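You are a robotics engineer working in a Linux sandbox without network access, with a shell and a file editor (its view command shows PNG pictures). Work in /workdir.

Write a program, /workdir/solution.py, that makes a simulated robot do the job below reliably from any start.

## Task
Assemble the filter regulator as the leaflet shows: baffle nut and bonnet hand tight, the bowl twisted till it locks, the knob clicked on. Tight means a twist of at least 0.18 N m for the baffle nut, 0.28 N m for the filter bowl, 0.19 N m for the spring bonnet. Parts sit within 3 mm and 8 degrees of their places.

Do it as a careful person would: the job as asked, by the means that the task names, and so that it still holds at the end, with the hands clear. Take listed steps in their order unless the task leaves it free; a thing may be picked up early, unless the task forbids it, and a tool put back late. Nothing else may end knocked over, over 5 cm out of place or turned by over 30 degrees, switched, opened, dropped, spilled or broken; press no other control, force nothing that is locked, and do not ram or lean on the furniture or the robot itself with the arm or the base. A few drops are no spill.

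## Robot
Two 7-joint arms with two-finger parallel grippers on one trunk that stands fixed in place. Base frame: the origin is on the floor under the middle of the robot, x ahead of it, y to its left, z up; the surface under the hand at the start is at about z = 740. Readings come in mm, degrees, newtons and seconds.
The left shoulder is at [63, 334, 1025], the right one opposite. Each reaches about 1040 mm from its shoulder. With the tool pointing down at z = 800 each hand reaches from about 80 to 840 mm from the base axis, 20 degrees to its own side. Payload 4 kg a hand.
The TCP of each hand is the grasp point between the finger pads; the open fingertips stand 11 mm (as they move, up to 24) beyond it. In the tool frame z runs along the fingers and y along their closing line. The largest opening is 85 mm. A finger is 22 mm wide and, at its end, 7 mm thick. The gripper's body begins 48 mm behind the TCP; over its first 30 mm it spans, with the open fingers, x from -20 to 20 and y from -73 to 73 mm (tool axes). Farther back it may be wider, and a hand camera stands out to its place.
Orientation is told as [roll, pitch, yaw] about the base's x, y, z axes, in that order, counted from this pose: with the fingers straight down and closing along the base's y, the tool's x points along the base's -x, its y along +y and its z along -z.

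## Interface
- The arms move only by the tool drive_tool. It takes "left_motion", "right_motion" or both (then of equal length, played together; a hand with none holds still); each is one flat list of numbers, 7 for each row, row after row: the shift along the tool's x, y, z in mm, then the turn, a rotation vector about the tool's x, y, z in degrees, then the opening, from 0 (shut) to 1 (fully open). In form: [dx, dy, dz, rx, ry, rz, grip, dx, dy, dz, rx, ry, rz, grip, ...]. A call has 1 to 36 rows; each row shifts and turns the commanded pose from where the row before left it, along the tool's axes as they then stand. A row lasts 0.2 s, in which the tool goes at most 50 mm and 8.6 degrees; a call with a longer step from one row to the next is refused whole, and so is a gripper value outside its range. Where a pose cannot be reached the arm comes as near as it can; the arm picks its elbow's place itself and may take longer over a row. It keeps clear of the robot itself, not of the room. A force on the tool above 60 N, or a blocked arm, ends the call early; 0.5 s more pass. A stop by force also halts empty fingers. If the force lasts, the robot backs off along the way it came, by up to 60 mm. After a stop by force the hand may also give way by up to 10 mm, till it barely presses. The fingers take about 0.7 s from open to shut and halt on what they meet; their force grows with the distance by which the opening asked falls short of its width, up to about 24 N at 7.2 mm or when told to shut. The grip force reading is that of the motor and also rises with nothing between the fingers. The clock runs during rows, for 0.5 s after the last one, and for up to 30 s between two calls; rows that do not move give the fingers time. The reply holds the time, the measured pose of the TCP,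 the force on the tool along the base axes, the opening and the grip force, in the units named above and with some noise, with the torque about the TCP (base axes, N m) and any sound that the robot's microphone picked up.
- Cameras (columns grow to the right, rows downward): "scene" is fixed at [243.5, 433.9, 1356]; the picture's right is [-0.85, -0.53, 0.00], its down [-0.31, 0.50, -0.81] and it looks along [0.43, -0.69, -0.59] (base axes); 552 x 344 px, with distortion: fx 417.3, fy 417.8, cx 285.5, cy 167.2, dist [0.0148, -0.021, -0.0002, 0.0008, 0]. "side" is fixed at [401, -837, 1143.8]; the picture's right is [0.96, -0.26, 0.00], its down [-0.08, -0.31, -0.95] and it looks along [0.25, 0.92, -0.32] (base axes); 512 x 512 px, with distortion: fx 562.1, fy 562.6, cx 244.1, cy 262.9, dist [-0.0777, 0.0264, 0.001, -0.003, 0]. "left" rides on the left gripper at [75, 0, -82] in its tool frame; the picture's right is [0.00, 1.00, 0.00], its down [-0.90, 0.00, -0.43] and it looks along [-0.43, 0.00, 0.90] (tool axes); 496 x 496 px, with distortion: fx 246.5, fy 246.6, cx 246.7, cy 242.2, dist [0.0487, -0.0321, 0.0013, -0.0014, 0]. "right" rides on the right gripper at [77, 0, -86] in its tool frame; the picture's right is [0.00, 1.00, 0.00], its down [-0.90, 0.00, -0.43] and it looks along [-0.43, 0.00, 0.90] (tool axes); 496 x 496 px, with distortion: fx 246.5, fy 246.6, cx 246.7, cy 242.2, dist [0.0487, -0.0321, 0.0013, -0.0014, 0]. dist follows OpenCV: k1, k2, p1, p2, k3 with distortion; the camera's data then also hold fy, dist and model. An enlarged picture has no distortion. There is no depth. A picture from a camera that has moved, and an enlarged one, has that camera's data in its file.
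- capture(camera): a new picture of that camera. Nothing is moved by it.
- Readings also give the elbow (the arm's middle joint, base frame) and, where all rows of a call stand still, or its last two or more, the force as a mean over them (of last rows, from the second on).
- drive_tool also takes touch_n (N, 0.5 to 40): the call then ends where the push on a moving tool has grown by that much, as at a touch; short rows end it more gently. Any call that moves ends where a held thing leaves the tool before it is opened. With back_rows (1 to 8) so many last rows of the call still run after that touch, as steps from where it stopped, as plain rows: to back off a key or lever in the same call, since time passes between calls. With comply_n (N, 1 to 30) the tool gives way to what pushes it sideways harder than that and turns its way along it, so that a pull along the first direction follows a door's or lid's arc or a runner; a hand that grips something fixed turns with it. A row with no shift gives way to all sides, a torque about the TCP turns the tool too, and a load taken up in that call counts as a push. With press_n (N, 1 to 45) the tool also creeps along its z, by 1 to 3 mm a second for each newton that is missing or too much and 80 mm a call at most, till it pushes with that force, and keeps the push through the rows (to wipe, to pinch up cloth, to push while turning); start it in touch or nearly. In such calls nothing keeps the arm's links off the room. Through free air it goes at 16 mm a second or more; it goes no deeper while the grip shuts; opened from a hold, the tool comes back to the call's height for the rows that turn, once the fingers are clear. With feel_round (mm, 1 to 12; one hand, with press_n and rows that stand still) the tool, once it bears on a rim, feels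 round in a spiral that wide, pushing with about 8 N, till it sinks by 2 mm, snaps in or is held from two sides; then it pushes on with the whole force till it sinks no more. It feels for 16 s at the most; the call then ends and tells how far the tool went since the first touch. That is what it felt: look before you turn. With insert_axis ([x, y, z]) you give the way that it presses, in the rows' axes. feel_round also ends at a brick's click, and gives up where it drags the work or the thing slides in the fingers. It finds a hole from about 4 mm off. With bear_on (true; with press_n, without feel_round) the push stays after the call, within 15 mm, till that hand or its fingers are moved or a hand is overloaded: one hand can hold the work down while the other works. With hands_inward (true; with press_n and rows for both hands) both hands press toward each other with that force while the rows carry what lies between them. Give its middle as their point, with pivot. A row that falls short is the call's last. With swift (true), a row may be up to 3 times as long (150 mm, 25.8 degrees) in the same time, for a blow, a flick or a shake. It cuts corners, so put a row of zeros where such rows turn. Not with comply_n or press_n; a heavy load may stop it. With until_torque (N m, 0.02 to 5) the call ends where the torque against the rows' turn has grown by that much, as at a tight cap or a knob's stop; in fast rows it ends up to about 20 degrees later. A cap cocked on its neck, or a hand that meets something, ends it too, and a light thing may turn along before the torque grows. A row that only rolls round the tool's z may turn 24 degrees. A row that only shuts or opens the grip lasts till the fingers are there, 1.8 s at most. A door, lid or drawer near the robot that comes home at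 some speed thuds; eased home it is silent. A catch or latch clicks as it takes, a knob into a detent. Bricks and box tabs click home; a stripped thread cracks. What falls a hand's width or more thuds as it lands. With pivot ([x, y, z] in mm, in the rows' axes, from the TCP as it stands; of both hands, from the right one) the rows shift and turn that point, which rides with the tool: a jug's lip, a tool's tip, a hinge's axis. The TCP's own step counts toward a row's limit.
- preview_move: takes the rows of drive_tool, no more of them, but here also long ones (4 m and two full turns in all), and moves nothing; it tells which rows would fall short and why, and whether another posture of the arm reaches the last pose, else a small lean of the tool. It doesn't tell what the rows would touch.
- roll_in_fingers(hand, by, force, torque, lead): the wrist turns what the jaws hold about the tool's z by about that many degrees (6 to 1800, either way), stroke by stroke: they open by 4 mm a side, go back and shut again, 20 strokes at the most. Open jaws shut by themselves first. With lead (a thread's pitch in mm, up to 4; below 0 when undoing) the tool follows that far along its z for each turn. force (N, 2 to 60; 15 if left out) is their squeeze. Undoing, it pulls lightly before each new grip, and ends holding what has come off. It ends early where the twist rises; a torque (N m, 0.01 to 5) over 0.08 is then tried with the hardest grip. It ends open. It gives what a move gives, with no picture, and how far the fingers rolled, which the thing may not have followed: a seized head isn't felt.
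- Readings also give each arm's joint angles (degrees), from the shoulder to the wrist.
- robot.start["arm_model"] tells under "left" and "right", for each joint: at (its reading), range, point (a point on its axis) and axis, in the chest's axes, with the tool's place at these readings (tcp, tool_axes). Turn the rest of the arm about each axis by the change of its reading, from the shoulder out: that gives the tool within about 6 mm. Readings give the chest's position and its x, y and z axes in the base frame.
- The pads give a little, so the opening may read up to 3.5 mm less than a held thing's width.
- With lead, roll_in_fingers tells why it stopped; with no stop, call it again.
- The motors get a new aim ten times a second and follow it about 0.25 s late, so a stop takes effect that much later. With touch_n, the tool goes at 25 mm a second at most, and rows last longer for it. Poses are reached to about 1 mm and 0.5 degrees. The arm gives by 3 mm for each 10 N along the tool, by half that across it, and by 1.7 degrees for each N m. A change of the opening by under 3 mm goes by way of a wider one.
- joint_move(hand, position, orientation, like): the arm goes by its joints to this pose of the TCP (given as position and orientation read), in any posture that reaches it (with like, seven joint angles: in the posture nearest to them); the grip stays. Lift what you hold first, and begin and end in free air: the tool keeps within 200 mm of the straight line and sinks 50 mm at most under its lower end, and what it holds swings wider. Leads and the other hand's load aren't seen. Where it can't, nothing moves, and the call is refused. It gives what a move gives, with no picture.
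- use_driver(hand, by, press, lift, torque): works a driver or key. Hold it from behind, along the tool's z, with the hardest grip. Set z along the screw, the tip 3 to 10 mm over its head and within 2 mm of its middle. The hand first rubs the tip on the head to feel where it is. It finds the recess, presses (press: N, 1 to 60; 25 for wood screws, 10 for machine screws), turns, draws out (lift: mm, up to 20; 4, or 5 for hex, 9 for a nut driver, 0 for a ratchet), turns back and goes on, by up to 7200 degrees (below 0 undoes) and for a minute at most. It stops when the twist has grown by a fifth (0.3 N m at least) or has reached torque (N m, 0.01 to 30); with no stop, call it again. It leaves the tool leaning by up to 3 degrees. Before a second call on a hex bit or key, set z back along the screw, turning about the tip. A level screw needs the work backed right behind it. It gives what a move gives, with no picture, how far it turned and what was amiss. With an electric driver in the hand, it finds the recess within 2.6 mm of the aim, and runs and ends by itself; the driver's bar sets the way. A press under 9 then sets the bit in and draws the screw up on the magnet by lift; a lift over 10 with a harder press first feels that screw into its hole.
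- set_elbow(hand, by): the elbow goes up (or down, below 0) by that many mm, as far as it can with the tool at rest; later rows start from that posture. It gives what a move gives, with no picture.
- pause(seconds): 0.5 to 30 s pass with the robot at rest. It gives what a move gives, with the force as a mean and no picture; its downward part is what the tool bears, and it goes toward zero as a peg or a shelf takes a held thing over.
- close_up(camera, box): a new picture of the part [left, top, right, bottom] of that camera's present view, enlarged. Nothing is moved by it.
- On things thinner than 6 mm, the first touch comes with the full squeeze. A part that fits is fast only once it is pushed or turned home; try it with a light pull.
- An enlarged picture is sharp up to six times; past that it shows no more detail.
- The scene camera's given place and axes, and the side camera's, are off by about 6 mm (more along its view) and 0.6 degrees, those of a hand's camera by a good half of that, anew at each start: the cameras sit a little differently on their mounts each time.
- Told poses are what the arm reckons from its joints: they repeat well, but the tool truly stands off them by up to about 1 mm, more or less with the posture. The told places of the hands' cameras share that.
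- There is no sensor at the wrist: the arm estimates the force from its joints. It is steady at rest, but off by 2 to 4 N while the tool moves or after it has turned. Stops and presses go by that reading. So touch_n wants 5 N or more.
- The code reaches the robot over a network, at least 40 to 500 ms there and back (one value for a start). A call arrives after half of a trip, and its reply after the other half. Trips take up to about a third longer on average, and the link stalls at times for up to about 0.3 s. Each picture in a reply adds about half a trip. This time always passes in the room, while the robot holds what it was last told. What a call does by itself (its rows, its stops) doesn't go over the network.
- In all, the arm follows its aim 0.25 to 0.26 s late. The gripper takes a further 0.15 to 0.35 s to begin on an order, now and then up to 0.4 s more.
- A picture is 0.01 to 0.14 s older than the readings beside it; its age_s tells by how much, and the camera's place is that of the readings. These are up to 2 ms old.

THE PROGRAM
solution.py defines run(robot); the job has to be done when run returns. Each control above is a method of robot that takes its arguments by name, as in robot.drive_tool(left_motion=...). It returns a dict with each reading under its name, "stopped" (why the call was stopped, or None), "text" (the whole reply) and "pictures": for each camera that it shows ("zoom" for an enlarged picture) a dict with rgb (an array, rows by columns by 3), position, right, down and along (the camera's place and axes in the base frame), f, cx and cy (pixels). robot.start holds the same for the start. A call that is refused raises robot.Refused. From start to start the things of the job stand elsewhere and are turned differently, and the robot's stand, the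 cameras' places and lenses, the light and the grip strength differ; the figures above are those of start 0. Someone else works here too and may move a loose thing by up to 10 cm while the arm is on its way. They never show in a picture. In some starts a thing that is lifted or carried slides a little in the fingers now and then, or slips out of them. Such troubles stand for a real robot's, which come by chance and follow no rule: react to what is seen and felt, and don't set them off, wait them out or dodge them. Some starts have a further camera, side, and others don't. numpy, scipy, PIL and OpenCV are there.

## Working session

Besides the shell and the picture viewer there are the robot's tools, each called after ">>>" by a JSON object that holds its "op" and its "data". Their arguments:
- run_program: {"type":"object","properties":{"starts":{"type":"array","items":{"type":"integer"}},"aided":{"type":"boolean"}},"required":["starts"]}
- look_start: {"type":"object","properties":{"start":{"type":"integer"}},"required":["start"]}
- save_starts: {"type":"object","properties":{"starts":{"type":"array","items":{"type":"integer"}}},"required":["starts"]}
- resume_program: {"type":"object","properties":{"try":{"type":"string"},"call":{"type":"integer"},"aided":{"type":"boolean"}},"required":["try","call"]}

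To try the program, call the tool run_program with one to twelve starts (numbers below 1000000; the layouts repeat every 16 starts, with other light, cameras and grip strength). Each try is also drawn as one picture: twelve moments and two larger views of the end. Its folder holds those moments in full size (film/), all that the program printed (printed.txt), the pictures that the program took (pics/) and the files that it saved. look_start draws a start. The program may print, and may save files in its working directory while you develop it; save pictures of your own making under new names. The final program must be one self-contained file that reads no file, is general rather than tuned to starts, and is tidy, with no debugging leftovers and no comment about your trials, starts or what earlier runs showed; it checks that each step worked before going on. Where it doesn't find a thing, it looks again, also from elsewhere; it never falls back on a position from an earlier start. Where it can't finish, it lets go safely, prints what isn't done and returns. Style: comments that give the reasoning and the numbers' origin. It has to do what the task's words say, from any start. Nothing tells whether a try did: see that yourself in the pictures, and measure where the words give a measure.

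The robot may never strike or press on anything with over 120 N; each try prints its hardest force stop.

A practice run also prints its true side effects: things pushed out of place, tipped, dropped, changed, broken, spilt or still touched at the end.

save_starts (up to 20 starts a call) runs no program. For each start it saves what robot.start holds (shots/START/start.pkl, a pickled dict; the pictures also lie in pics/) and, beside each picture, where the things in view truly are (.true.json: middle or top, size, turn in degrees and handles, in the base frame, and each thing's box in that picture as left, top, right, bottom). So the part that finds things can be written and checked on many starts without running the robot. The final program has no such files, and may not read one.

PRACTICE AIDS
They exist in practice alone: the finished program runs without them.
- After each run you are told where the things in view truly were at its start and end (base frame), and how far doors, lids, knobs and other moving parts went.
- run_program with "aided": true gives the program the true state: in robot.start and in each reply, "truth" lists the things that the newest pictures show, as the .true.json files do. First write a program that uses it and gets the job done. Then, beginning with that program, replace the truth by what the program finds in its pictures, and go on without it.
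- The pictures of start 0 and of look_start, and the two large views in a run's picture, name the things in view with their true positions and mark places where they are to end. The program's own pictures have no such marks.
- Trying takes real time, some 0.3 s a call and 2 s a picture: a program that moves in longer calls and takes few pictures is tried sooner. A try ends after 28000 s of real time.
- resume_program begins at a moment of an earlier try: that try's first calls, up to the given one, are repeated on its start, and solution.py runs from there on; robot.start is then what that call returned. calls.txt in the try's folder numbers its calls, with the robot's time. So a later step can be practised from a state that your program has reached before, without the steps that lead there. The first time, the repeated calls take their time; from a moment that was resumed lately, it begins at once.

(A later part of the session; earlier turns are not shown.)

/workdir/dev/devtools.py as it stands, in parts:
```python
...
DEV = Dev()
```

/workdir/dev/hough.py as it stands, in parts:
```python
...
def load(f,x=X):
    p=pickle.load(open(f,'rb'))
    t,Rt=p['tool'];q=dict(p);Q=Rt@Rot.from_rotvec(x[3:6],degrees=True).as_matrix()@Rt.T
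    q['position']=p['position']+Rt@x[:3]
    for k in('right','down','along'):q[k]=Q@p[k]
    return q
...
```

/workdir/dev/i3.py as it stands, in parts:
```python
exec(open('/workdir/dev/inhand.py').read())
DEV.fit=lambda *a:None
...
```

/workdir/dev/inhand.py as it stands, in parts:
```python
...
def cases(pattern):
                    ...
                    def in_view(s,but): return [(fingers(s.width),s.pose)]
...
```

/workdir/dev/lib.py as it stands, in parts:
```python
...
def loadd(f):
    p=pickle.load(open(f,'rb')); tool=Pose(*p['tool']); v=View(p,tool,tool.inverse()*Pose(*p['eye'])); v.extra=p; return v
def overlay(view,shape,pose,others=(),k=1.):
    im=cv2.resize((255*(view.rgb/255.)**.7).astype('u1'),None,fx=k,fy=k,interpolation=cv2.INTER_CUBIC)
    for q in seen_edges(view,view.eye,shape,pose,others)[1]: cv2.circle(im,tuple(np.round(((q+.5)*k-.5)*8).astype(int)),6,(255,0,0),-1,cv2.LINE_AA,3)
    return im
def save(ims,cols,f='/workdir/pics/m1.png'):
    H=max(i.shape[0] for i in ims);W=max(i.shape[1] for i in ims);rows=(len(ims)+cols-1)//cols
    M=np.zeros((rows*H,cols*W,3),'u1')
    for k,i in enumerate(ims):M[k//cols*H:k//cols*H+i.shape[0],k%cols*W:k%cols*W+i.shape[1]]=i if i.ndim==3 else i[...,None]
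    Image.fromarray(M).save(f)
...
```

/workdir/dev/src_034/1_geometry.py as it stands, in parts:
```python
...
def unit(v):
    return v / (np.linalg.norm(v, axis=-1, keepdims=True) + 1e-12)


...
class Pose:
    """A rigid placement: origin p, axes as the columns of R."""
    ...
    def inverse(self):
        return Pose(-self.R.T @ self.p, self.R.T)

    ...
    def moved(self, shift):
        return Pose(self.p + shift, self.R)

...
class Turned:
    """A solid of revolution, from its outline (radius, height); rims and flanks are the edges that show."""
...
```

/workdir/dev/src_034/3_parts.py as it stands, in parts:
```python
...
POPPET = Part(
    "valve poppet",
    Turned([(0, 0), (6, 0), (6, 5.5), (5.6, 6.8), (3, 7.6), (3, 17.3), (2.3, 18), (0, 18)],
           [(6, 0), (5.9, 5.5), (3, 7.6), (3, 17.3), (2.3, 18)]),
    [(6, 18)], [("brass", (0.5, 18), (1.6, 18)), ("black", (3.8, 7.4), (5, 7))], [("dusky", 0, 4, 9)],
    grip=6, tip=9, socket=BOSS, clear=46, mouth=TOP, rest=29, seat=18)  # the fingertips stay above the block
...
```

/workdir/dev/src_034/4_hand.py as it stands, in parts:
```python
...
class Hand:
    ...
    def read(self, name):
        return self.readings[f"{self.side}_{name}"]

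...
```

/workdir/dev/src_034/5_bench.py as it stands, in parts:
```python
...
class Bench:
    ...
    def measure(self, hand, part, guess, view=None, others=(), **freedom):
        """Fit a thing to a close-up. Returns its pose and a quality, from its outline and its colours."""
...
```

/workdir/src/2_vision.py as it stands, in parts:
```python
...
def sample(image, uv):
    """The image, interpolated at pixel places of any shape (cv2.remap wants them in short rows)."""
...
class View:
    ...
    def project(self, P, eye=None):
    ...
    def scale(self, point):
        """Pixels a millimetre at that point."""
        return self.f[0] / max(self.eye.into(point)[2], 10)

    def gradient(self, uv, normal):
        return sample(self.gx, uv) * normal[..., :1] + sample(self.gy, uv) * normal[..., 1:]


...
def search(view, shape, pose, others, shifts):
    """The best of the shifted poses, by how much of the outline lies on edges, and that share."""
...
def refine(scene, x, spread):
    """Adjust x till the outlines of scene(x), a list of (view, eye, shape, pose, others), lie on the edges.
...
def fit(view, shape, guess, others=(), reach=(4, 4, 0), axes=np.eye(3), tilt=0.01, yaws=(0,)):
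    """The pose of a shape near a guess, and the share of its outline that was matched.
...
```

View /workdir/pics/m1.png

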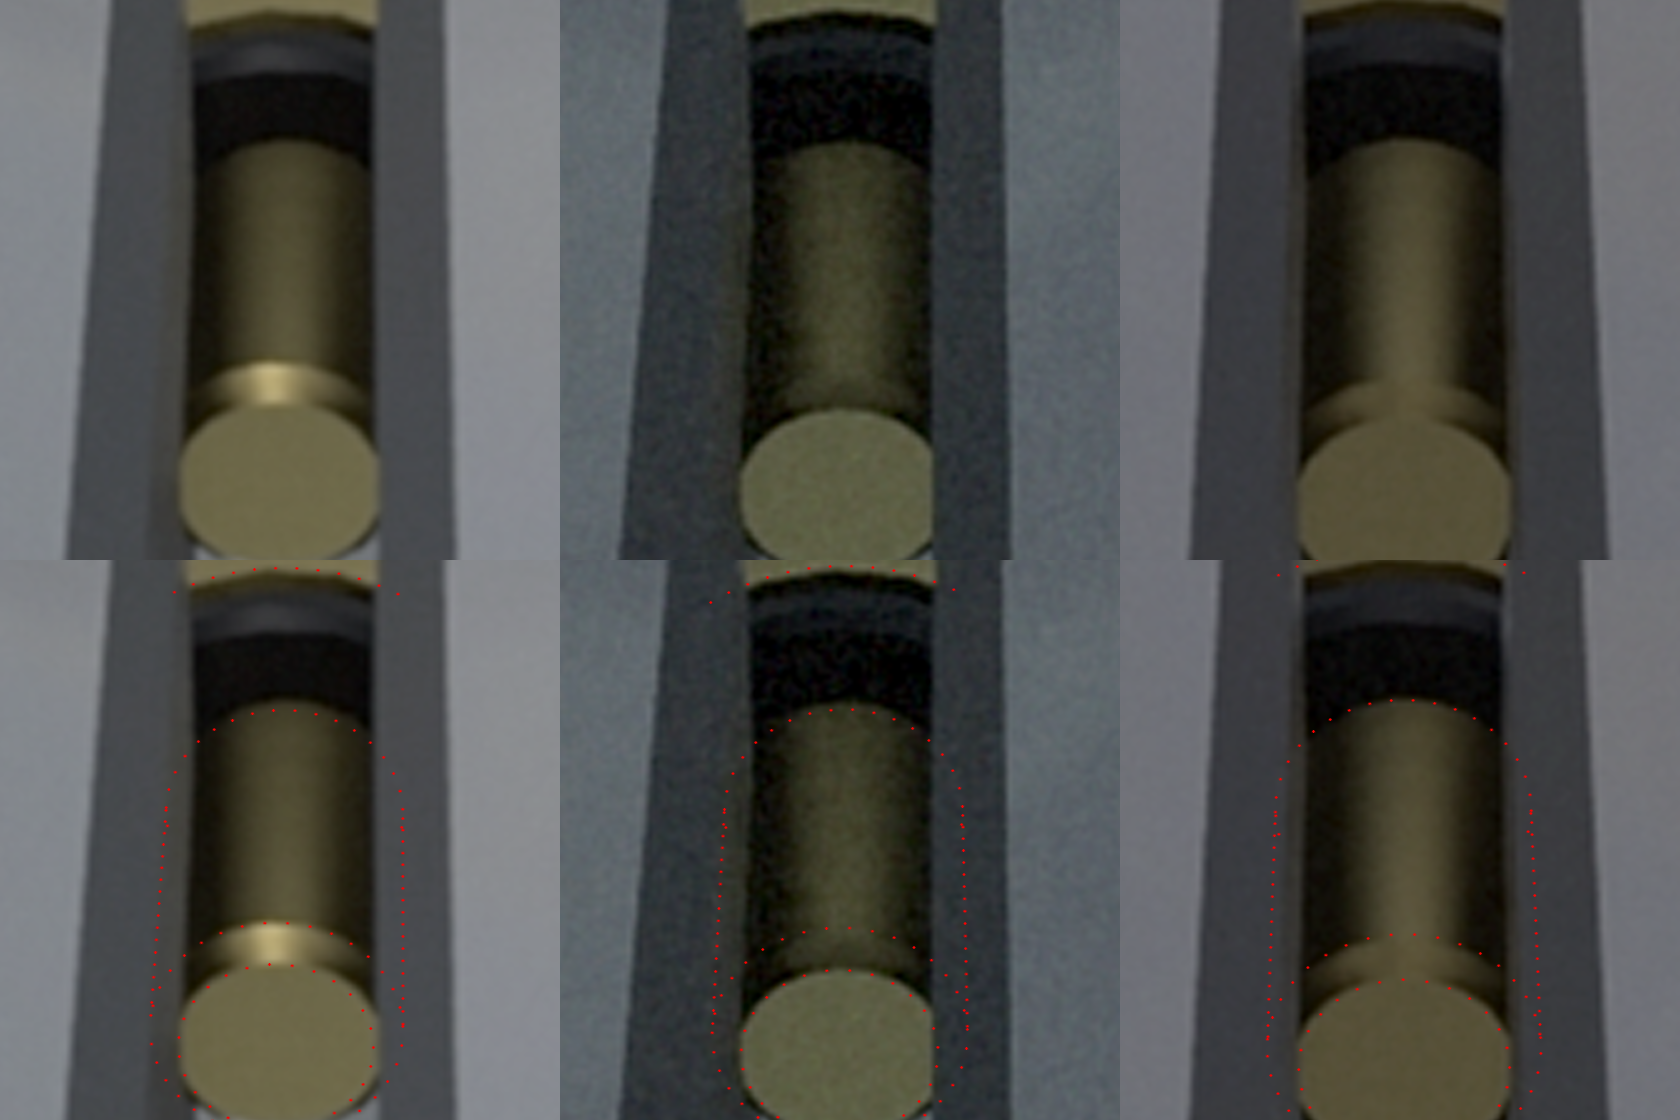

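```bash
cd /workdir; python3 - <<'E'
import re,glob
n=0
for d in sorted(glob.glob('runs/020*')+glob.glob('runs/031*')):
    L=open(d+'/calls.log').read().split('\n')
    for i,l in enumerate(L[:-3]):
        m=re.match(r'\d+ [\d.]+\s+(left|right): .* w ([\d.]+)',l)
        if m: side,w=m[1],float(m[2])
        if '# fit' in l and '# fit' in L[i+1] and ' head ' not in l and l.split()[3]==L[i+1].split()[3] and '# fit' not in L[i-1] and float(re.search(r'\[.*?, .*?, (.*?)\]',l)[1])>20:
            n+=1
            if 'TILT' in l: print(d[5:],w,l[5:200])
print(n)
E
grep -h -A3 "set on valve" runs/034_start115/calls.log | head -2; grep -B3 "fit 136 " runs/034_start115/calls.log | cut -c1-200
```

```text
020_start15 10.8 fit 152 diaphragm [547.7, -118.6, 53.0] d [-0.3, -0.2, -0.0] tilt [-1.2, -0.5] q 0.31 | true-fit [1.3, -0.4, -2.0] TILT 6
020_start15 10.8 fit 155 diaphragm [547.9, -118.1, 52.4] d [-0.0, 0.3, 0.0] tilt [0.9, -5.2] q 0.33 | true-fit [1.1, -1.9, -6.4] TILT 12
020_start15 10.8 fit 171 diaphragm [548.3, -116.5, 53.3] d [0.1, 0.7, 0.0] tilt [-0.9, -3.6] q 0.44 | true-fit [0.7, -1.5, -1.3] TILT 5
020_start15 10.8 fit 174 diaphragm [548.4, -117.5, 52.7] d [0.3, 0.2, 0.0] tilt [-2.1, -4.8] q 0.51 | true-fit [0.6, -1.5, -1.7] TILT 5
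020_start15 10.8 fit 190 diaphragm [548.0, -118.4, 52.7] d [-0.1, 0.3, 0.0] tilt [1.7, -0.9] q 0.59 | true-fit [1.0, -0.6, -0.7] TILT 2
020_start15 28.9 fit 209 spring bonnet [545.2, -119.2, 82.5] d [-3.1, 1.2, -0.0] tilt [-0.5, -0.9] q 0.19 | true-fit [2.8, -0.8, -9.5] TILT 2
020_start15 28.9 fit 212 spring bonnet [549.5, -119.9, 52.7] d [0.1, 0.0, 0.0] tilt [0.3, -1.4] q 0.48 | true-fit [0.5, -0.1, -0.7] TILT 2
020_start4 10.9 fit 156 diaphragm [566.9, 9.2, 53.0] d [-0.6, 0.4, 0.0] tilt [3.1, -1.7] q 0.54 | true-fit [1.1, 0.8, -1.0] TILT 4
031_start106 29.3 fit 167 spring bonnet [521.1, -98.8, 81.4] d [-2.0, -0.1, -0.0] q 0.19 | true-fit [1.9, 0.8, -8.4] TILT 2
031_start106 29.3 fit 170 spring bonnet [522.7, -100.6, 53.5] d [0.1, 0.1, 0.0] tilt [-2.0, -0.5] q 0.56 | true-fit [-0.7, -0.4, -1.5] TILT 2
318
   # set on valve poppet right gap 8.0
332 641.2  left: 11 [439.4 419.5 1020.8] yaw -0.1 j 176 F [0.7 -0.4 -0.1] T -0.35 w 85.2 
338 653.4  right: 2 [526.6 -79.5 773.5] yaw 0.0 j 116 F [-0.2 0.1 -1.5] T 0.06 w 5.6 g 37 
339 654.5  right: 3 [526.4 -79.2 786.2] yaw 0.0 j 117 F [-1.3 0.6 -1.3] T 0.21 w 5.6 g 37 
340 657.9  right: 14 [659.0 -49.9 829.0] yaw -39.8 j 99 F [-1.6 -2.2 -0.4] T -0.1 w 5.6 g 38 
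   # fit 136 valve poppet [659.3, -48.7, 55.8] d [0.7, 1.0, -0.0] tilt [-0.5, 0.9] q 0.18
```

```bash
cd /workdir; cat > dev/i2.py <<'E'
exec(open('/workdir/dev/inhand.py').read())
DEV.fit=lambda *a:None
out=[]
for c in cases(sys.argv[1]):
    T=c['view'].tool; g=c['guess']; b,h,p,v=c['bench'],c['hand'],c['part'],c['view']
    loc=T.inverse()*g; dy=loc.p[1]; loc.p[1]=0; g0=T*loc
    h.width-=1.2
    first=abs(dy)<1e-3
    if not first: continue
    r=dict(name=c['name'],part=p.name,true=None if c['true'] is None else (c['true']-g0.p-c['headerr'])@T.R, old=((c['old'][0].p-g0.p)@T.R,c['q'][0],0))
    def put(k,f): r[k]=((f[0].p-g0.p)@T.R,f[1],(f[0].R[:,2]@T.R)[:2]*57.3)
    put('A0',b.measure(h,p,g0,v,reach=(3,.3,0),axes=T.R))
    put('A1',b.measure(h,p,g0,v,reach=(3,.3,0),axes=T.R,tilt=1))
    put('B0',b.measure(h,p,g0.moved(-2*Z),v,reach=(0,.3,8),axes=T.R))
    put('B1',b.measure(h,p,g0.moved(-2*Z),v,reach=(0,.3,8),axes=T.R,tilt=1))
    out.append(r)
pickle.dump(out,open(sys.argv[2],'wb'))
E
(python3 dev/i2.py '0[23][01]*' /tmp/a1.pkl &  python3 dev/i2.py '034*' /tmp/a2.pkl; wait)
cat > dev/i4.py <<'E'
import pickle,numpy as np
np.set_printoptions(precision=2,suppress=True,linewidth=170)
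R=pickle.load(open('/tmp/a1.pkl','rb'))+pickle.load(open('/tmp/a2.pkl','rb'))
for part in dict.fromkeys(r['part'] for r in R):
    S=[r for r in R if r['part']==part and r['true'] is not None and abs(r['true'][2])<1.3]
    print(part,len(S),'true',np.mean([r['true'] for r in S],0),np.std([r['true'] for r in S],0))
    for k in ('old','A0','A1','B0','B1'):
        e=np.array([r[k][0]-r['true'] for r in S]); a=np.array([r[k][0] for r in S]); q=np.array([r[k][1] for r in S])
        print('   ',k,'err',e.mean(0),e.std(0),'sd',a.std(0),'q',round(q.mean(),2),round(q.min(),2),'tilt',np.mean([r[k][2] for r in S],0).round(1))
for r in R:
    if (r['true'] is not None and abs(r['true'][2])>=1.3) or abs(r['A0'][0][0])>1.1 or r['B0'][1]>1.2*r['A0'][1] or r['A0'][1]<.35:
        print(r['name'],r['part'],'true',r['true'],*[f'{k} {r[k][0].round(1)} {r[k][1]:.2f}' for k in ('A0','A1','B0','B1')])
E
python3 dev/i4.py
```

```text
swirl ring 24 true [ 0.22 -0.11  0.06] [0.57 0.36 0.45]
    old err [-0.34  0.11 -0.07] [0.46 0.36 0.44] sd [0.39 0.07 0.01] q 0.74 0.64 tilt 0.0
    A0 err [-0.28  0.08 -0.07] [0.42 0.37 0.44] sd [0.36 0.05 0.01] q 0.73 0.64 tilt [-0. -0.]
    A1 err [-0.34  0.11 -0.07] [0.46 0.36 0.44] sd [0.39 0.07 0.01] q 0.74 0.64 tilt [ 0.2 -0.1]
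    B0 err [-0.22  0.08 -0.16] [0.55 0.36 0.44] sd [0.02 0.06 0.47] q 0.72 0.57 tilt [-0. -0.]
    B1 err [-0.22  0.1  -0.21] [0.56 0.35 0.38] sd [0.01 0.08 0.39] q 0.73 0.6 tilt [ 0.1 -0.1]
filter element 23 true [ 0.12 -0.05 -0.03] [0.56 0.41 0.27]
    old err [-0.26  0.04  0.03] [0.44 0.4  0.27] sd [0.25 0.09 0.01] q 0.6 0.5 tilt 0.0
    A0 err [-0.21  0.02  0.03] [0.49 0.39 0.27] sd [0.3  0.06 0.01] q 0.59 0.48 tilt [-0.  0.]
    A1 err [-0.23  0.03  0.03] [0.43 0.39 0.27] sd [0.24 0.09 0.01] q 0.61 0.53 tilt [-0.  0.]
    B0 err [-0.13  0.02 -0.08] [0.55 0.39 0.39] sd [0.01 0.05 0.36] q 0.59 0.4 tilt [-0.  0.]
    B1 err [-0.12  0.03 -0.05] [0.56 0.39 0.37] sd [0.01 0.09 0.32] q 0.6 0.52 tilt [-0.1 -0. ]
baffle nut 24 true [-0.01  0.12 -0.01] [0.62 0.38 0.41]
    old err [ 0.11 -0.14  0.01] [0.54 0.38 0.41] sd [0.46 0.07 0.  ] q 0.46 0.37 tilt 0.0
    A0 err [ 0.06 -0.14  0.02] [0.49 0.37 0.41] sd [0.4  0.06 0.  ] q 0.39 0.27 tilt [0. 0.]
    A1 err [ 0.08 -0.14  0.01] [0.52 0.39 0.41] sd [0.48 0.08 0.  ] q 0.47 0.38 tilt [-0.3  0. ]
    B0 err [ 0.   -0.13  0.16] [0.61 0.37 0.49] sd [0.01 0.07 0.54] q 0.4 0.28 tilt [0. 0.]
    B1 err [ 0.01 -0.15  0.22] [0.61 0.36 0.42] sd [0.   0.08 0.5 ] q 0.45 0.37 tilt [-0.3  0. ]
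filter bowl 25 true [ 0.79 -0.1   0.06] [0.51 0.43 0.41]
    old err [-1.14  0.07 -0.06] [0.42 0.4  0.4 ] sd [0.3  0.16 0.01] q 0.55 0.49 tilt 0.0
    A0 err [-0.98  0.05 -0.07] [0.47 0.42 0.41] sd [0.31 0.11 0.  ] q 0.52 0.44 tilt [ 0. -0.]
    A1 err [-1.14  0.06 -0.07] [0.42 0.4  0.4 ] sd [0.3  0.15 0.01] q 0.55 0.48 tilt [0.3 0. ]
    B0 err [-0.79  0.03 -0.55] [0.5  0.43 0.79] sd [0.01 0.09 0.75] q 0.51 0.31 tilt [ 0. -0.]
    B1 err [-0.8   0.01 -0.69] [0.51 0.4  0.6 ] sd [0.01 0.17 0.58] q 0.53 0.35 tilt [0.2 0. ]
valve poppet 23 true [ 0.1  -0.01  0.04] [0.57 0.43 0.46]
    old err [-0.46  0.01 -0.04] [0.48 0.63 0.46] sd [0.44 0.61 0.  ] q 0.39 0.3 tilt 0.0
    A0 err [-0.06 -0.02 -0.04] [0.42 0.41 0.46] sd [0.44 0.09 0.  ] q 0.39 0.31 tilt [-0.  0.]
    A1 err [-0.63 -0.02 -0.04] [0.45 0.41 0.46] sd [0.48 0.1  0.  ] q 0.48 0.36 tilt [1.8 0. ]
    B0 err [-0.1  -0.02  0.03] [0.57 0.4  0.64] sd [0.   0.08 0.57] q 0.4 0.33 tilt [-0.  0.]
    B1 err [-0.11 -0.06 -0.56] [0.57 0.4  0.69] sd [0.   0.15 0.67] q 0.44 0.36 tilt [1.4 0.1]
diaphragm 24 true [ 0.37 -0.05 -0.2 ] [0.53 0.47 0.37]
    old err [-0.48  0.03  0.19] [0.41 0.46 0.37] sd [0.34 0.12 0.  ] q 0.55 0.49 tilt 0.0
    A0 err [-0.48  0.02  0.19] [0.42 0.44 0.36] sd [0.33 0.09 0.01] q 0.58 0.49 tilt [-0.  0.]
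    A1 err [-0.48  0.01  0.19] [0.41 0.45 0.37] sd [0.34 0.12 0.01] q 0.58 0.5 tilt [0.  0.1]
    B0 err [-0.36  0.03 -0.07] [0.52 0.45 0.6 ] sd [0.01 0.1  0.66] q 0.56 0.47 tilt [-0.  0.]
    B1 err [-0.36  0.04 -0.02] [0.52 0.45 0.51] sd [0.01 0.13 0.55] q 0.57 0.47 tilt [-0.2 -0.1]
range spring 21 true [ 0.12  0.08 -0.01] [0.59 0.42 0.39]
    old err [-0.18  0.    0.01] [0.73 0.49 0.39] sd [0.47 0.2  0.  ] q 0.35 0.27 tilt 0.0
    A0 err [-0.14 -0.01  0.01] [0.69 0.42 0.39] sd [0.41 0.12 0.  ] q 0.37 0.27 tilt [ 0. -0.]
    A1 err [-0.18  0.03  0.01] [0.74 0.45 0.39] sd [0.44 0.2  0.  ] q 0.39 0.32 tilt [ 0.1 -0.2]
    B0 err [-0.12 -0.01  0.03] [0.59 0.44 0.57] sd [0.01 0.14 0.56] q 0.37 0.26 tilt [ 0. -0.]
    B1 err [-0.12  0.05 -0.08] [0.59 0.44 0.68] sd [0.01 0.18 0.66] q 0.4 0.32 tilt [ 0.1 -0.2]
spring bonnet 20 true [ 0.26 -0.03 -0.19] [0.38 0.42 0.3 ]
    old err [-0.24 -0.01  0.18] [0.35 0.37 0.3 ] sd [0.23 0.16 0.01] q 0.53 0.48 tilt 0.0
    A0 err [-0.42 -0.01  0.17] [0.34 0.39 0.3 ] sd [0.25 0.11 0.01] q 0.49 0.41 tilt [-0. -0.]
    A1 err [-0.24 -0.02  0.17] [0.35 0.37 0.3 ] sd [0.23 0.16 0.01] q 0.54 0.49 tilt [-0.3 -0. ]
    B0 err [-0.25 -0.01 -0.06] [0.37 0.39 0.37] sd [0.03 0.1  0.31] q 0.51 0.37 tilt [-0. -0.]
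    B1 err [-0.25 -0.01  0.06] [0.37 0.37 0.35] sd [0.03 0.19 0.23] q 0.52 0.41 tilt [-0.2 -0. ]
setting knob 21 true [ 0.07 -0.12 -0.2 ] [0.48 0.45 0.35]
    old err [-0.18  0.09  0.19] [0.51 0.44 0.35] sd [0.3  0.11 0.01] q 0.64 0.51 tilt 0.0
    A0 err [-0.22  0.1   0.19] [0.48 0.46 0.35] sd [0.26 0.07 0.01] q 0.63 0.49 tilt [-0. -0.]
    A1 err [-0.18  0.09  0.19] [0.51 0.45 0.35] sd [0.3  0.11 0.01] q 0.65 0.51 tilt [-0.1 -0. ]
    B0 err [-0.07  0.09 -0.03] [0.47 0.45 0.43] sd [0.02 0.08 0.34] q 0.65 0.52 tilt [-0. -0.]
    B1 err [-0.06  0.09 -0.  ] [0.47 0.45 0.39] sd [0.02 0.1  0.29] q 0.68 0.58 tilt [-0.1 -0. ]
020_start10/165 range spring true [ 0.77 -0.2  -1.3 ] A0 [-0.2  0.  -0. ] 0.39 A1 [-0.3 -0.  -0. ] 0.40 B0 [-0.   0.  -0.2] 0.39 B1 [ 0.  -0.3 -0.3] 0.44
020_start11/183 spring bonnet true [-0.45  0.2  -0.42] A0 [-0.4  0.  -0. ] 0.41 A1 [-0.   0.1 -0. ] 0.53 B0 [ 0.  -0.1 -0.5] 0.53 B1 [ 0.   0.1 -0.4] 0.56
020_start11/207 setting knob true [0.07 0.23 1.7 ] A0 [ 0.9 -0.2  0. ] 0.45 A1 [ 0.9 -0.3  0. ] 0.45 B0 [-0.  -0.1  1.6] 0.77 B1 [ 0.  -0.1  1.7] 0.78
020_start12/198 setting knob true [ 0.57 -0.7  -0.51] A0 [-0.3  0.1 -0. ] 0.49 A1 [-0.5 -0.2 -0. ] 0.51 B0 [ 0.   0.  -0.5] 0.69 B1 [ 0.   0.  -0.5] 0.68
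020_start13/122 filter bowl true [0.23 0.4  4.21] A0 [ 0.8 -0.1  0. ] 0.19 A1 [ 1.1 -0.1  0. ] 0.13 B0 [-0.  -0.   2.3] 0.52 B1 [-0.  -0.   2.3] 0.49
020_start13/175 range spring true [ 0.23 -0.47 -0.1 ] A0 [-0.6 -0.1 -0. ] 0.34 A1 [-0.7 -0.3 -0. ] 0.44 B0 [ 0.  -0.1 -0.8] 0.43 B1 [ 0.  -0.2 -0.8] 0.45
020_start15/49 filter element true [-0.59 -0.24  1.71] A0 [1.4 0.1 0. ] 0.34 A1 [2.  0.2 0. ] 0.43 B0 [ 0.  -0.   1.6] 0.62 B1 [ 0.  -0.1  1.2] 0.60
020_start15/209 spring bonnet true [0.29 0.14 9.4 ] A0 [ 3.3 -0.1 -0. ] 0.18 A1 [ 3.4 -0.1  0. ] 0.18 B0 [ 0.  -0.   8.5] 0.34 B1 [0.  0.6 8.5] 0.45
020_start4/166 range spring true [ 1.3  -0.09  0.  ] A0 [-0.9 -0.2  0. ] 0.34 A1 [-1.   0.3  0. ] 0.38 B0 [ 0.   0.1 -1. ] 0.34 B1 [-0.   0.2 -0.6] 0.35
020_start6/162 spring bonnet true [ 0.29 -0.84 -5.3 ] A0 [-1.6 -0.1 -0. ] 0.20 A1 [-1.4 -0.2 -0. ] 0.22 B0 [ 0.  -0.  -4.7] 0.48 B1 [ 0.  -0.  -4.6] 0.50
020_start7/72 baffle nut true [-0.77 -0.46  0.6 ] A0 [ 0.1 -0.1  0. ] 0.32 A1 [-0.5 -0.1  0. ] 0.53 B0 [-0.  -0.1  0.2] 0.30 B1 [-0.  -0.1  0.4] 0.43
020_start7/136 valve poppet true [0.26 0.52 1.2 ] A0 [ 0.4 -0.1  0. ] 0.34 A1 [-0.1 -0.1  0. ] 0.43 B0 [ 0.  -0.1  0.5] 0.36 B1 [ 0.  -0.1 -0.1] 0.44
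020_start7/165 range spring true [-0.18  0.53  0.9 ] A0 [ 0.4  0.1 -0. ] 0.33 A1 [ 0.5 -0.3 -0. ] 0.39 B0 [0.  0.1 0.6] 0.31 B1 [ 0.  -0.1  0.8] 0.32
020_start8/75 baffle nut true [-0.32  0.29  0.3 ] A0 [-0.3 -0.   0. ] 0.27 A1 [-0. -0.  0.] 0.38 B0 [-0.  0.  0.] 0.28 B1 [-0. -0. -0.] 0.37
020_start8/156 range spring true [ 0.21 -0.3  -0.4 ] A0 [-0.2 -0.1 -0. ] 0.30 A1 [-0.6 -0.2 -0. ] 0.33 B0 [ 0.   0.3 -0.3] 0.40 B1 [ 0.   0.3 -0.5] 0.40
020_start9/130 valve poppet true [-1.2   0.47  0.  ] A0 [-1.4  0.   0. ] 0.47 A1 [-1.6  0.   0. ] 0.54 B0 [ 0.   0.  -1.8] 0.46 B1 [ 0.   0.1 -2.7] 0.49
031_start100/159 diaphragm true [-0.54  0.78  2.5 ] A0 [0.6 0.1 0. ] 0.40 A1 [0.1 0.1 0. ] 0.47 B0 [-0.   0.1  1.2] 0.49 B1 [-0.   0.1  1.4] 0.52
031_start100/169 range spring true [-0.63 -0.38  1.7 ] A0 [0.8 0.1 0. ] 0.38 A1 [ 0.4 -0.   0. ] 0.47 B0 [0.  0.1 1.2] 0.39 B1 [-0.  -0.1  0.2] 0.47
031_start101/50 filter element true [0.49 0.09 3.2 ] A0 [2.7 0.2 0. ] 0.26 A1 [3.8 0.4 0. ] 0.41 B0 [ 0.  -0.   3.4] 0.60 B1 [ 0.  -0.1  3.7] 0.67
031_start101/67 baffle nut true [ 0.17  0.12 -0.5 ] A0 [ 0.3 -0.1  0. ] 0.34 A1 [ 0.5 -0.1  0. ] 0.45 B0 [-0.  -0.1  0.6] 0.47 B1 [-0.  -0.1  0.6] 0.47
031_start103/130 valve poppet true [ 0.98 -0.24  0.7 ] A0 [0.3 0.1 0. ] 0.31 A1 [-0.1  0.2  0. ] 0.41 B0 [-0.   0.   0.5] 0.33 B1 [-0.   0.1  0. ] 0.39
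031_start103/168 range spring true [-0.58  0.35  0.4 ] A0 [ 0.1  0.4 -0. ] 0.27 A1 [ 0.   0.6 -0. ] 0.35 B0 [-0.   0.4  0.2] 0.28 B1 [-0.   0.6 -0. ] 0.35
031_start103/177 spring bonnet true [-0.23  0.81  0.18] A0 [-0.5 -0.1 -0. ] 0.45 A1 [-0.2  0.1 -0. ] 0.51 B0 [-0.  -0.  -0.6] 0.56 B1 [-0.   0.1 -0.5] 0.56
031_start103/198 setting knob true [-0.15 -0.21 -0.02] A0 [-0.4  0.  -0. ] 0.53 A1 [-0.5  0.1 -0. ] 0.57 B0 [ 0.  -0.1 -0.6] 0.68 B1 [ 0.  -0.  -0.6] 0.69
031_start104/60 filter element true [ 0.46 -0.3   0.4 ] A0 [ 0.5 -0.1  0. ] 0.48 A1 [ 0.3 -0.2 -0. ] 0.60 B0 [-0.  -0.1  0.7] 0.64 B1 [ 0.  -0.2  0.6] 0.67
031_start104/77 baffle nut true [ 0.8  -0.11  0.41] A0 [ 0.5 -0.   0. ] 0.29 A1 [-0.1 -0.1  0. ] 0.46 B0 [-0.  -0.1  0.9] 0.47 B1 [-0.  -0.1  0.9] 0.48
031_start104/167 spring bonnet true [ 0.39 -0.55 -0.52] A0 [-0.4 -0.  -0. ] 0.43 A1 [ 0.1 -0.1 -0. ] 0.53 B0 [ 0.  -0.1 -0.5] 0.54 B1 [ 0.  -0.1 -0.4] 0.57
031_start106/167 spring bonnet true [-0.44  0.78  8.4 ] A0 [ 2.  -0.1  0. ] 0.19 A1 [ 2.  -0.1  0. ] 0.21 B0 [-0.  -0.   7.6] 0.29 B1 [-0.   0.5  7. ] 0.45
031_start15/70 baffle nut true [ 0.02 -0.14  0.8 ] A0 [ 0.1 -0.   0. ] 0.34 A1 [0.5 0.1 0. ] 0.39 B0 [-0.  -0.   0.4] 0.36 B1 [-0.  -0.1  0.6] 0.42
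031_start15/151 range spring true [-0.1  -0.17  0.4 ] A0 [ 0.2 -0.1  0. ] 0.34 A1 [ 0.2 -0.1 -0. ] 0.34 B0 [-0.  -0.1  0.5] 0.34 B1 [-0.  -0.1  0.4] 0.34
031_start4/81 baffle nut true [0.69 0.5  0.5 ] A0 [ 1.3 -0.1  0. ] 0.40 A1 [ 1.5 -0.1  0. ] 0.48 B0 [0.  0.1 1.6] 0.45 B1 [0.  0.1 1.5] 0.46
031_start4/193 range spring true [-0.71  0.47  0.1 ] A0 [-0.3  0.1 -0. ] 0.34 A1 [-0.4  0.2 -0. ] 0.35 B0 [ 0.  -0.1  0.3] 0.26 B1 [-0.   0.1 -0.9] 0.39
031_start7/94 baffle nut true [ 0.22 -0.03  0.3 ] A0 [ 0.4 -0.   0. ] 0.32 A1 [ 0.6 -0.1  0. ] 0.41 B0 [-0.  -0.   0.7] 0.43 B1 [-0.  -0.1  0.7] 0.45
031_start7/158 valve poppet true [-0.07  0.26  0.6 ] A0 [ 0.6 -0.   0. ] 0.31 A1 [ 0.2 -0.1  0. ] 0.36 B0 [ 0.  -0.   0.7] 0.38 B1 [ 0.  -0.   0.3] 0.40
031_start7/187 range spring true [-0.79  0.43  0.  ] A0 [ 0.4  0.  -0. ] 0.35 A1 [0.5 0.1 0. ] 0.37 B0 [ 0.  -0.1  0.4] 0.33 B1 [0.  0.  0.8] 0.34
034_start113/49 filter element true None A0 [1.  0.3 0. ] 0.42 A1 [1.6 0.4 0. ] 0.50 B0 [0.  0.1 1.2] 0.64 B1 [0.  0.  1.2] 0.69
034_start113/157 valve poppet true None A0 [ 0.  -0.5  0. ] 0.29 A1 [-0.4 -0.1  0. ] 0.59 B0 [-0.   0.   0.4] 0.33 B1 [-0.   0.  -0.7] 0.44
034_start115/79 baffle nut true None A0 [-0.1 -0.1 -0. ] 0.32 A1 [ 0.3 -0.1  0. ] 0.39 B0 [-0.  -0.1  0.4] 0.35 B1 [ 0.  -0.1  0.4] 0.39
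034_start115/107 filter bowl true None A0 [-0.3  0.1 -0. ] 0.47 A1 [-0.2  0.1 -0. ] 0.48 B0 [ 0.  -0.  -0.5] 0.60 B1 [-0.  -0.1 -0.8] 0.57
034_start117/136 valve poppet true None A0 [ 0.3 -0.1  0. ] 0.35 A1 [-0.4 -0.1  0. ] 0.56 B0 [ 0.  -0.1  0.4] 0.33 B1 [ 0.   0.1 -0. ] 0.55
034_start118/186 spring bonnet true None A0 [-1.7 -0.1  0. ] 0.25 A1 [-1.6 -0.1 -0. ] 0.25 B0 [-0.  -0.  -4.5] 0.51 B1 [-0.  -0.2 -4.4] 0.55
034_start118/207 setting knob true None A0 [-0.3 -0.1 -0. ] 0.55 A1 [-0.4 -0.3 -0. ] 0.60 B0 [ 0.  -0.1 -0.5] 0.70 B1 [ 0.  -0.2 -0.5] 0.74
034_start121/82 baffle nut true None A0 [0.2 0.1 0. ] 0.33 A1 [ 0.5 -0.   0. ] 0.42 B0 [-0.   0.   0.5] 0.43 B1 [0.  0.  0.6] 0.43
034_start121/193 setting knob true None A0 [1.2 0.1 0. ] 0.51 A1 [1.4 0.1 0. ] 0.58 B0 [ 0.  -0.1  1.6] 0.36 B1 [ 0.  -0.2  1.5] 0.43
034_start124/67 baffle nut true None A0 [-0.2 -0.1  0. ] 0.33 A1 [ 0.1 -0.1  0. ] 0.45 B0 [ 0.  -0.1 -0.3] 0.32 B1 [-0.  -0.1  0.1] 0.46
034_start125/77 baffle nut true None A0 [-0.3 -0.1  0. ] 0.34 A1 [-0.7  0.   0. ] 0.49 B0 [ 0.  -0.1 -0.5] 0.33 B1 [-0.  -0.1  0. ] 0.43
034_start127/197 range spring true None A0 [ 0.1 -0.1 -0. ] 0.32 A1 [ 0.3 -0.2 -0. ] 0.36 B0 [ 0.  -0.1 -0.1] 0.30 B1 [ 0.  -0.2 -0.1] 0.34
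```

```bash
cd /workdir; cat > dev/i5.py <<'E'
exec(open('/workdir/dev/inhand.py').read())
C=[c for c in cases('03[14]*') if c['part'] is POPPET and (c['view'].tool.inverse()*c['guess']).p[1]**2<1e-6]
rims=[(6, 0), (5.9, 5.5), (3, 7.6), (3, 17.3), (2.3, 18)]
out=[(0, 0), (6, 0), (6, 5.5), (5.6, 6.8), (3, 7.6), (3, 17.3), (2.3, 18), (0, 18)]
# fit on the top circle only, then show the edge profile along the front meridian
prof=[];ims=[]
for c in C:
    v,g,h=c['view'],c['guess'],c['hand']; T=v.tool; h.width-=1.2
    top=Turned(out,[(2.35,18)],[])
    x,s=refine(lambda x:[(v,v.eye,top,g.moved(T.R@[x[0],x[1],0]),h.in_view(0))],[0,0],[3,3])
    p=g.moved(T.R@[*x,0]); fr=T.R[:,0]
    # rays through the points of the meridian plane r=3 (front), by height
    zs=np.arange(-8,19,.1); P=p.p+3*fr+zs[:,None]*Z
    t=sample(v.rgb,v.project(P)).mean(1); prof.append(t/t.mean())
    print(c['name'],x,s,None if c['true'] is None else (c['true']-g.p-c['headerr'])@T.R, 'sight',unit(p.p-v.eye.p)@T.R)
m=np.mean(prof,0); d=np.abs(np.gradient(np.sqrt(m)))
for i in range(2,len(zs)-2):
    if d[i]==d[i-2:i+3].max() and d[i]>.008: print(round(zs[i],1),round(d[i],3),m[i-4].round(2),m[min(i+4,len(m)-1)].round(2))
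E
python3 dev/i5.py
```

```text
031_start100/145 [-0.08  0.12] 0.896551724137931 [-0.68  1.05 -0.7 ] sight [-0.55  0.01  0.84]
031_start101/131 [0.11 0.05] 0.896551724137931 [ 0.26 -0.04  0.2 ] sight [-0.53 -0.01  0.85]
031_start102/135 [ 0.34 -0.07] 0.9310344827586207 [ 0.35 -0.41  0.7 ] sight [-0.56 -0.01  0.83]
031_start103/130 [0.55 0.1 ] 0.7931034482758621 [ 0.98 -0.24  0.7 ] sight [-0.55 -0.02  0.84]
031_start104/134 [ 0.57 -0.03] 0.7241379310344828 [ 0.53 -0.11  0.3 ] sight [-0.55 -0.03  0.83]
031_start105/124 [0.07 0.01] 0.896551724137931 [-0.69  0.64  0.2 ] sight [-0.52 -0.02  0.85]
031_start106/134 [ 0.86 -0.  ] 0.8275862068965517 [ 0.23 -0.15  0.1 ] sight [-0.54  0.    0.84]
031_start14/126 [-0.11 -0.22] 0.7586206896551724 [-0.05 -0.41  0.  ] sight [-0.54  0.01  0.84]
031_start15/127 [ 0.68 -0.08] 0.896551724137931 [ 0.69 -0.2  -0.6 ] sight [-0.54  0.    0.84]
031_start16/138 [-0.43 -0.02] 0.9310344827586207 [-0.33 -0.41  0.  ] sight [-0.53  0.02  0.85]
031_start4/169 [-0.08 -0.12] 0.8928571428571429 [0.3  0.19 0.2 ] sight [-0.55  0.    0.84]
031_start7/158 [ 0.66 -0.05] 0.896551724137931 [-0.07  0.26  0.6 ] sight [-0.54  0.01  0.84]
034_start113/157 [ 0.37 -0.04] 0.5416666666666666 None sight [-0.53 -0.03  0.85]
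034_start114/130 [0.35 0.01] 0.8620689655172413 None sight [-0.52  0.01  0.85]
034_start115/136 [0.71 0.02] 0.896551724137931 None sight [-0.54 -0.01  0.84]
034_start117/136 [ 0.4  -0.07] 0.782608695652174 None sight [-0.54 -0.04  0.84]
034_start118/141 [ 0.33 -0.13] 0.9285714285714286 None sight [-0.53 -0.01  0.85]
034_start121/139 [-0.69 -0.  ] 0.8461538461538461 None sight [-0.53  0.02  0.84]
034_start123/149 [ 0.41 -0.02] 0.8275862068965517 None sight [-0.55  0.01  0.84]
034_start124/124 [ 0.49 -0.07] 0.9655172413793104 None sight [-0.55 -0.    0.83]
034_start125/169 [ 1.1  -0.01] 0.8620689655172413 None sight [-0.52  0.02  0.85]
034_start126/124 [-0.07  0.05] 0.8620689655172413 None sight [-0.54 -0.    0.84]
034_start127/128 [ 0.38 -0.01] 0.8620689655172413 None sight [-0.54  0.01  0.84]
-4.5 0.014 1.46 1.68
-3.6 0.025 1.64 1.26
1.7 0.108 1.25 0.3
2.5 0.015 0.3 0.36
4.6 0.087 0.41 0.06
5.2 0.01 0.1 0.06
5.5 0.009 0.06 0.07
7.9 0.151 0.06 0.75
8.7 0.009 0.75 0.87
9.3 0.011 0.83 0.93
10.4 0.011 0.91 1.02
17.4 0.046 1.25 1.65
```

```bash
cd /workdir; cat > dev/i6.py <<'E'
exec(open('/workdir/dev/inhand.py').read())
DEV.fit=lambda *a:None
C=[c for c in cases('03[14]*') if c['part'] is POPPET and (c['view'].tool.inverse()*c['guess']).p[1]**2<1e-6]
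for c in C: c['hand'].width-=1.2
# other poppet views
O=[]
for d in sorted(glob.glob('/workdir/runs/031*')):
    L=[l for l in open(d+'/calls.log') if '# fit' in l and l.split()[3]=='valve' and 'tilt' not in l]
    for l in L[:1]+L[-5:-4]+L[-1:]:
        k=int(l.split()[2]); v=loadd(f'{d}/f{k:03d}.pkl'); O.append((v,Pose(*v.extra['pose']),l))
V={'old':POPPET.shape}
def T(a,b,j,t): return Turned([(0,0),(6,0),(6,5),a,b,(3,j),(3,17.3),(t,18),(0,18)],[(6,0),a,b,(3,j),(3,17.3),(t,18)])
V['n1']=T((5.6,5.5),(5,7.6),7.7,2.35)
V['n2']=T((5.5,5.5),(5,7.7),7.8,2.35)
V['n3']=T((5.5,5.5),(4.9,7.7),7.9,2.4)
V['n4']=Turned([(0,0),(6,0),(6,6.2),(5,6.2),(5,7.8),(3,7.8),(3,17.3),(2.35,18),(0,18)],[(6,0),(6,6.2),(5,7.8),(3,7.8),(3,17.3),(2.35,18)])
for k,sh in V.items():
    POPPET.shape=sh; r=[]
    for c in C:
        Tl=c['view'].tool
        f=c['bench'].measure(c['hand'],POPPET,c['guess'],c['view'],reach=(3,.3,0),axes=Tl.R,tilt=1)
        r.append([*((f[0].p-c['guess'].p)@Tl.R)[:2],f[1],f[0].R[:,2]@Tl.R[:,0]*57.3])
    r=np.array(r); s=np.array([fit(v,sh,p,reach=(2,2,0))[1] for v,p,l in O]).reshape(-1,3)
    print(k,r.mean(0),r.std(0),r.min(0),'others',s.mean(0),s.min(0))
print(O[0][2],O[1][2],O[2][2])
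E
python3 dev/i6.py
```

```text
old [-0.36 -0.03  0.48  1.8 ] [0.43 0.11 0.05 0.8 ] [-1.02 -0.24  0.36  0.21] others [0.43 0.47 0.41] [0.32 0.35 0.34]
n1 [-0.02 -0.02  0.57  0.87] [0.36 0.08 0.05 0.33] [-0.76 -0.2   0.47 -0.07] others [0.45 0.45 0.34] [0.4  0.27 0.29]
n2 [ 0.1  -0.02  0.58  0.49] [0.37 0.08 0.05 0.34] [-0.72 -0.2   0.48 -0.18] others [0.46 0.47 0.36] [0.37 0.29 0.3 ]
n3 [ 0.21 -0.04  0.52  0.1 ] [0.38 0.14 0.05 0.33] [-0.66 -0.56  0.43 -0.47] others [0.45 0.45 0.35] [0.37 0.29 0.28]
n4 [ 0.09 -0.01  0.52  0.52] [0.38 0.07 0.05 0.37] [-0.73 -0.12  0.43 -0.37] others [0.44 0.42 0.35] [0.24 0.25 0.29]
   # fit 11 valve poppet [756.5, 59.8, -0.0] d [3.0, 4.3, -0.0] q 0.35 | true-fit [2.5, 2.2, 0.0]
    # fit 135 valve poppet [758.4, 61.8, -0.0] d [0.0, -0.5, -0.0] q 0.33 | true-fit [0.6, 0.2, 0.0]
    # fit 152 valve poppet [671.6, -39.1, 18.1] d [-0.7, 0.5, 0.0] q 0.74 | true-fit [0.4, -0.9, -0.1]
```

```bash
cd /workdir; cat > dev/i7.py <<'E'
exec(open('/workdir/dev/lib.py').read())
import re,collections
st=collections.defaultdict(list)
for d in sorted(glob.glob('/workdir/runs/03[14]*')):
    L=open(d+'/calls.log').read().split('\n')
    for i,l in enumerate(L):
        if '# inspect' in l:
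            ls=[x for x in L[i-2:i] if ' head ' not in x]
            st[re.search(r'fit \d+ (.*?) \[',ls[-1])[1]].append((max(float(re.search(r' q ([\d.]+)',x)[1]) for x in ls),d[-12:]))
for k,v in st.items(): print(k,len(v),np.median([a for a,_ in v]),sorted(v)[:7] if k!='valve poppet' else sorted(set(v)))
def T(a,b,j,t): return Turned([(0,0),(6,0),(6,5),a,b,(3,j),(3,17.3),(t,18),(0,18)],[(6,0),a,b,(3,j),(3,17.3),(t,18)])
sh=T((5.5,5.5),(5,7.7),7.8,2.35)
ims=[];ims2=[]
for d in ['031_start100','031_start104','031_start7']:
    d='/workdir/runs/'+d
    L=[l for l in open(d+'/calls.log') if '# fit' in l and l.split()[3]=='valve' and 'tilt' not in l]
    for l in L[-3:-2]+L[:1]:
        k=int(l.split()[2]); v=loadd(f'{d}/f{k:03d}.pkl'); p,q=fit(v,sh,Pose(*v.extra['pose']),reach=(2,2,0)); s=11/v.scale(p.p)
        x,y=(v.project(p.out([0,0,9]))*s).astype(int); print(l.strip(),q,v.scale(p.p))
        ims.append(overlay(v,sh,p.moved([0,0,900]),(),s)[y-140:y+140,x-130:x+130]); ims2.append(overlay(v,sh,p,(),s)[y-140:y+140,x-130:x+130])
save(ims+ims2,6)
E
python3 dev/i7.py
```

```text
swirl ring 23 0.74 [(0.66, '031_start103'), (0.67, '/031_start14'), (0.68, '031_start105'), (0.68, '034_start121'), (0.68, 's/031_start7'), (0.7, '/031_start15'), (0.7, '031_start106')]
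filter element 23 0.55 [(0.37, '031_start103'), (0.48, '034_start126'), (0.49, '034_start113'), (0.52, '031_start100'), (0.52, '034_start115'), (0.53, '034_start118'), (0.53, '034_start124')]
baffle nut 70 0.62 [(0.42, '034_start113'), (0.51, '031_start103'), (0.52, '034_start126'), (0.52, 's/031_start7'), (0.53, '031_start103'), (0.53, '031_start106'), (0.53, 's/031_start4')]
filter bowl 69 0.46 [(0.37, '/031_start16'), (0.38, '/031_start14'), (0.38, '/031_start14'), (0.38, '/031_start14'), (0.4, '031_start105'), (0.4, '034_start121'), (0.41, '/031_start16')]
valve poppet 67 0.24 [(0.02, '034_start114'), (0.03, '034_start114'), (0.05, '034_start114'), (0.06, '034_start114'), (0.07, '034_start114'), (0.08, '034_start114'), (0.08, '034_start115'), (0.09, '034_start115'), (0.11, '034_start115'), (0.12, '034_start114'), (0.12, '034_start115'), (0.13, '034_start115'), (0.14, '034_start115'), (0.17, '034_start115'), (0.18, '034_start124'), (0.22, '034_start125'), (0.23, '034_start125'), (0.24, '034_start115'), (0.24, '034_start124'), (0.26, '034_start124'), (0.29, '034_start125'), (0.3, '034_start124'), (0.3, '034_start125'), (0.32, '034_start125'), (0.35, '034_start125'), (0.37, '034_start125'), (0.38, '034_start125'), (0.41, '034_start125'), (0.43, '034_start125'), (0.56, 's/031_start7'), (0.61, 's/031_start4'), (0.62, '034_start121'), (0.64, '031_start103'), (0.66, '031_start104'), (0.66, '031_start105'), (0.66, '034_start113'), (0.68, '031_start101'), (0.68, '031_start106'), (0.69, '031_start102'), (0.7, '034_start117'), (0.71, '/031_start14'), (0.72, '034_start126'), (0.73, '034_start127'), (0.74, '031_start100'), (0.74, '034_start118'), (0.75, '/031_start15'), (0.76, '034_start123'), (0.77, '/031_start16')]
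diaphragm 20 0.59 [(0.04, '034_start118'), (0.46, 's/031_start7'), (0.53, '031_start104'), (0.56, '/031_start15'), (0.57, '031_start103'), (0.57, '034_start121'), (0.57, '034_start126')]
range spring 19 0.55 [(0.44, '034_start113'), (0.5, '/031_start15'), (0.5, '031_start102'), (0.51, '034_start127'), (0.52, '031_start105'), (0.53, '/031_start14'), (0.54, '/031_start16')]
spring bonnet 57 0.45 [(0.36, '/031_start14'), (0.36, '031_start102'), (0.37, '034_start113'), (0.37, '034_start117'), (0.39, '/031_start14'), (0.39, '034_start113'), (0.39, 's/031_start4')]
setting knob 19 0.72 [(0.59, '034_start113'), (0.61, '031_start102'), (0.62, '034_start117'), (0.67, '/031_start14'), (0.7, '034_start121'), (0.71, '/031_start15'), (0.71, '031_start105')]
# fit 143 valve poppet [598.2, 41.1, -0.0] d [-0.4, -0.3, -0.0] q 0.39 | true-fit [0.8, -0.1, 0.0] 0.2838709677419355 4.202004193547193
# fit 11 valve poppet [756.5, 59.8, -0.0] d [3.0, 4.3, -0.0] q 0.35 | true-fit [2.5, 2.2, 0.0] 0.4881889763779528 3.4627451485943817
# fit 131 valve poppet [555.4, 72.8, 0.0] d [0.3, 0.0, 0.0] q 0.47 | true-fit [-0.4, 1.2, -0.0] 0.3575757575757576 4.4335720272466475
# fit 11 valve poppet [556.6, 71.9, -0.0] d [1.1, 4.4, -0.0] q 0.46 | true-fit [-1.6, 2.1, 0.0] 0.43790849673202614 4.263163787976022
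# fit 156 valve poppet [685.1, 69.6, -0.0] d [0.7, -0.6, -0.0] q 0.31 | true-fit [-0.1, 0.4, 0.0] 0.3669064748201439 3.8132491720104884
# fit 15 valve poppet [753.5, 31.0, -0.0] d [3.0, -0.5, -0.0] q 0.36 | true-fit [0.5, -1.0, 0.0] 0.4230769230769231 3.601093346784615
```

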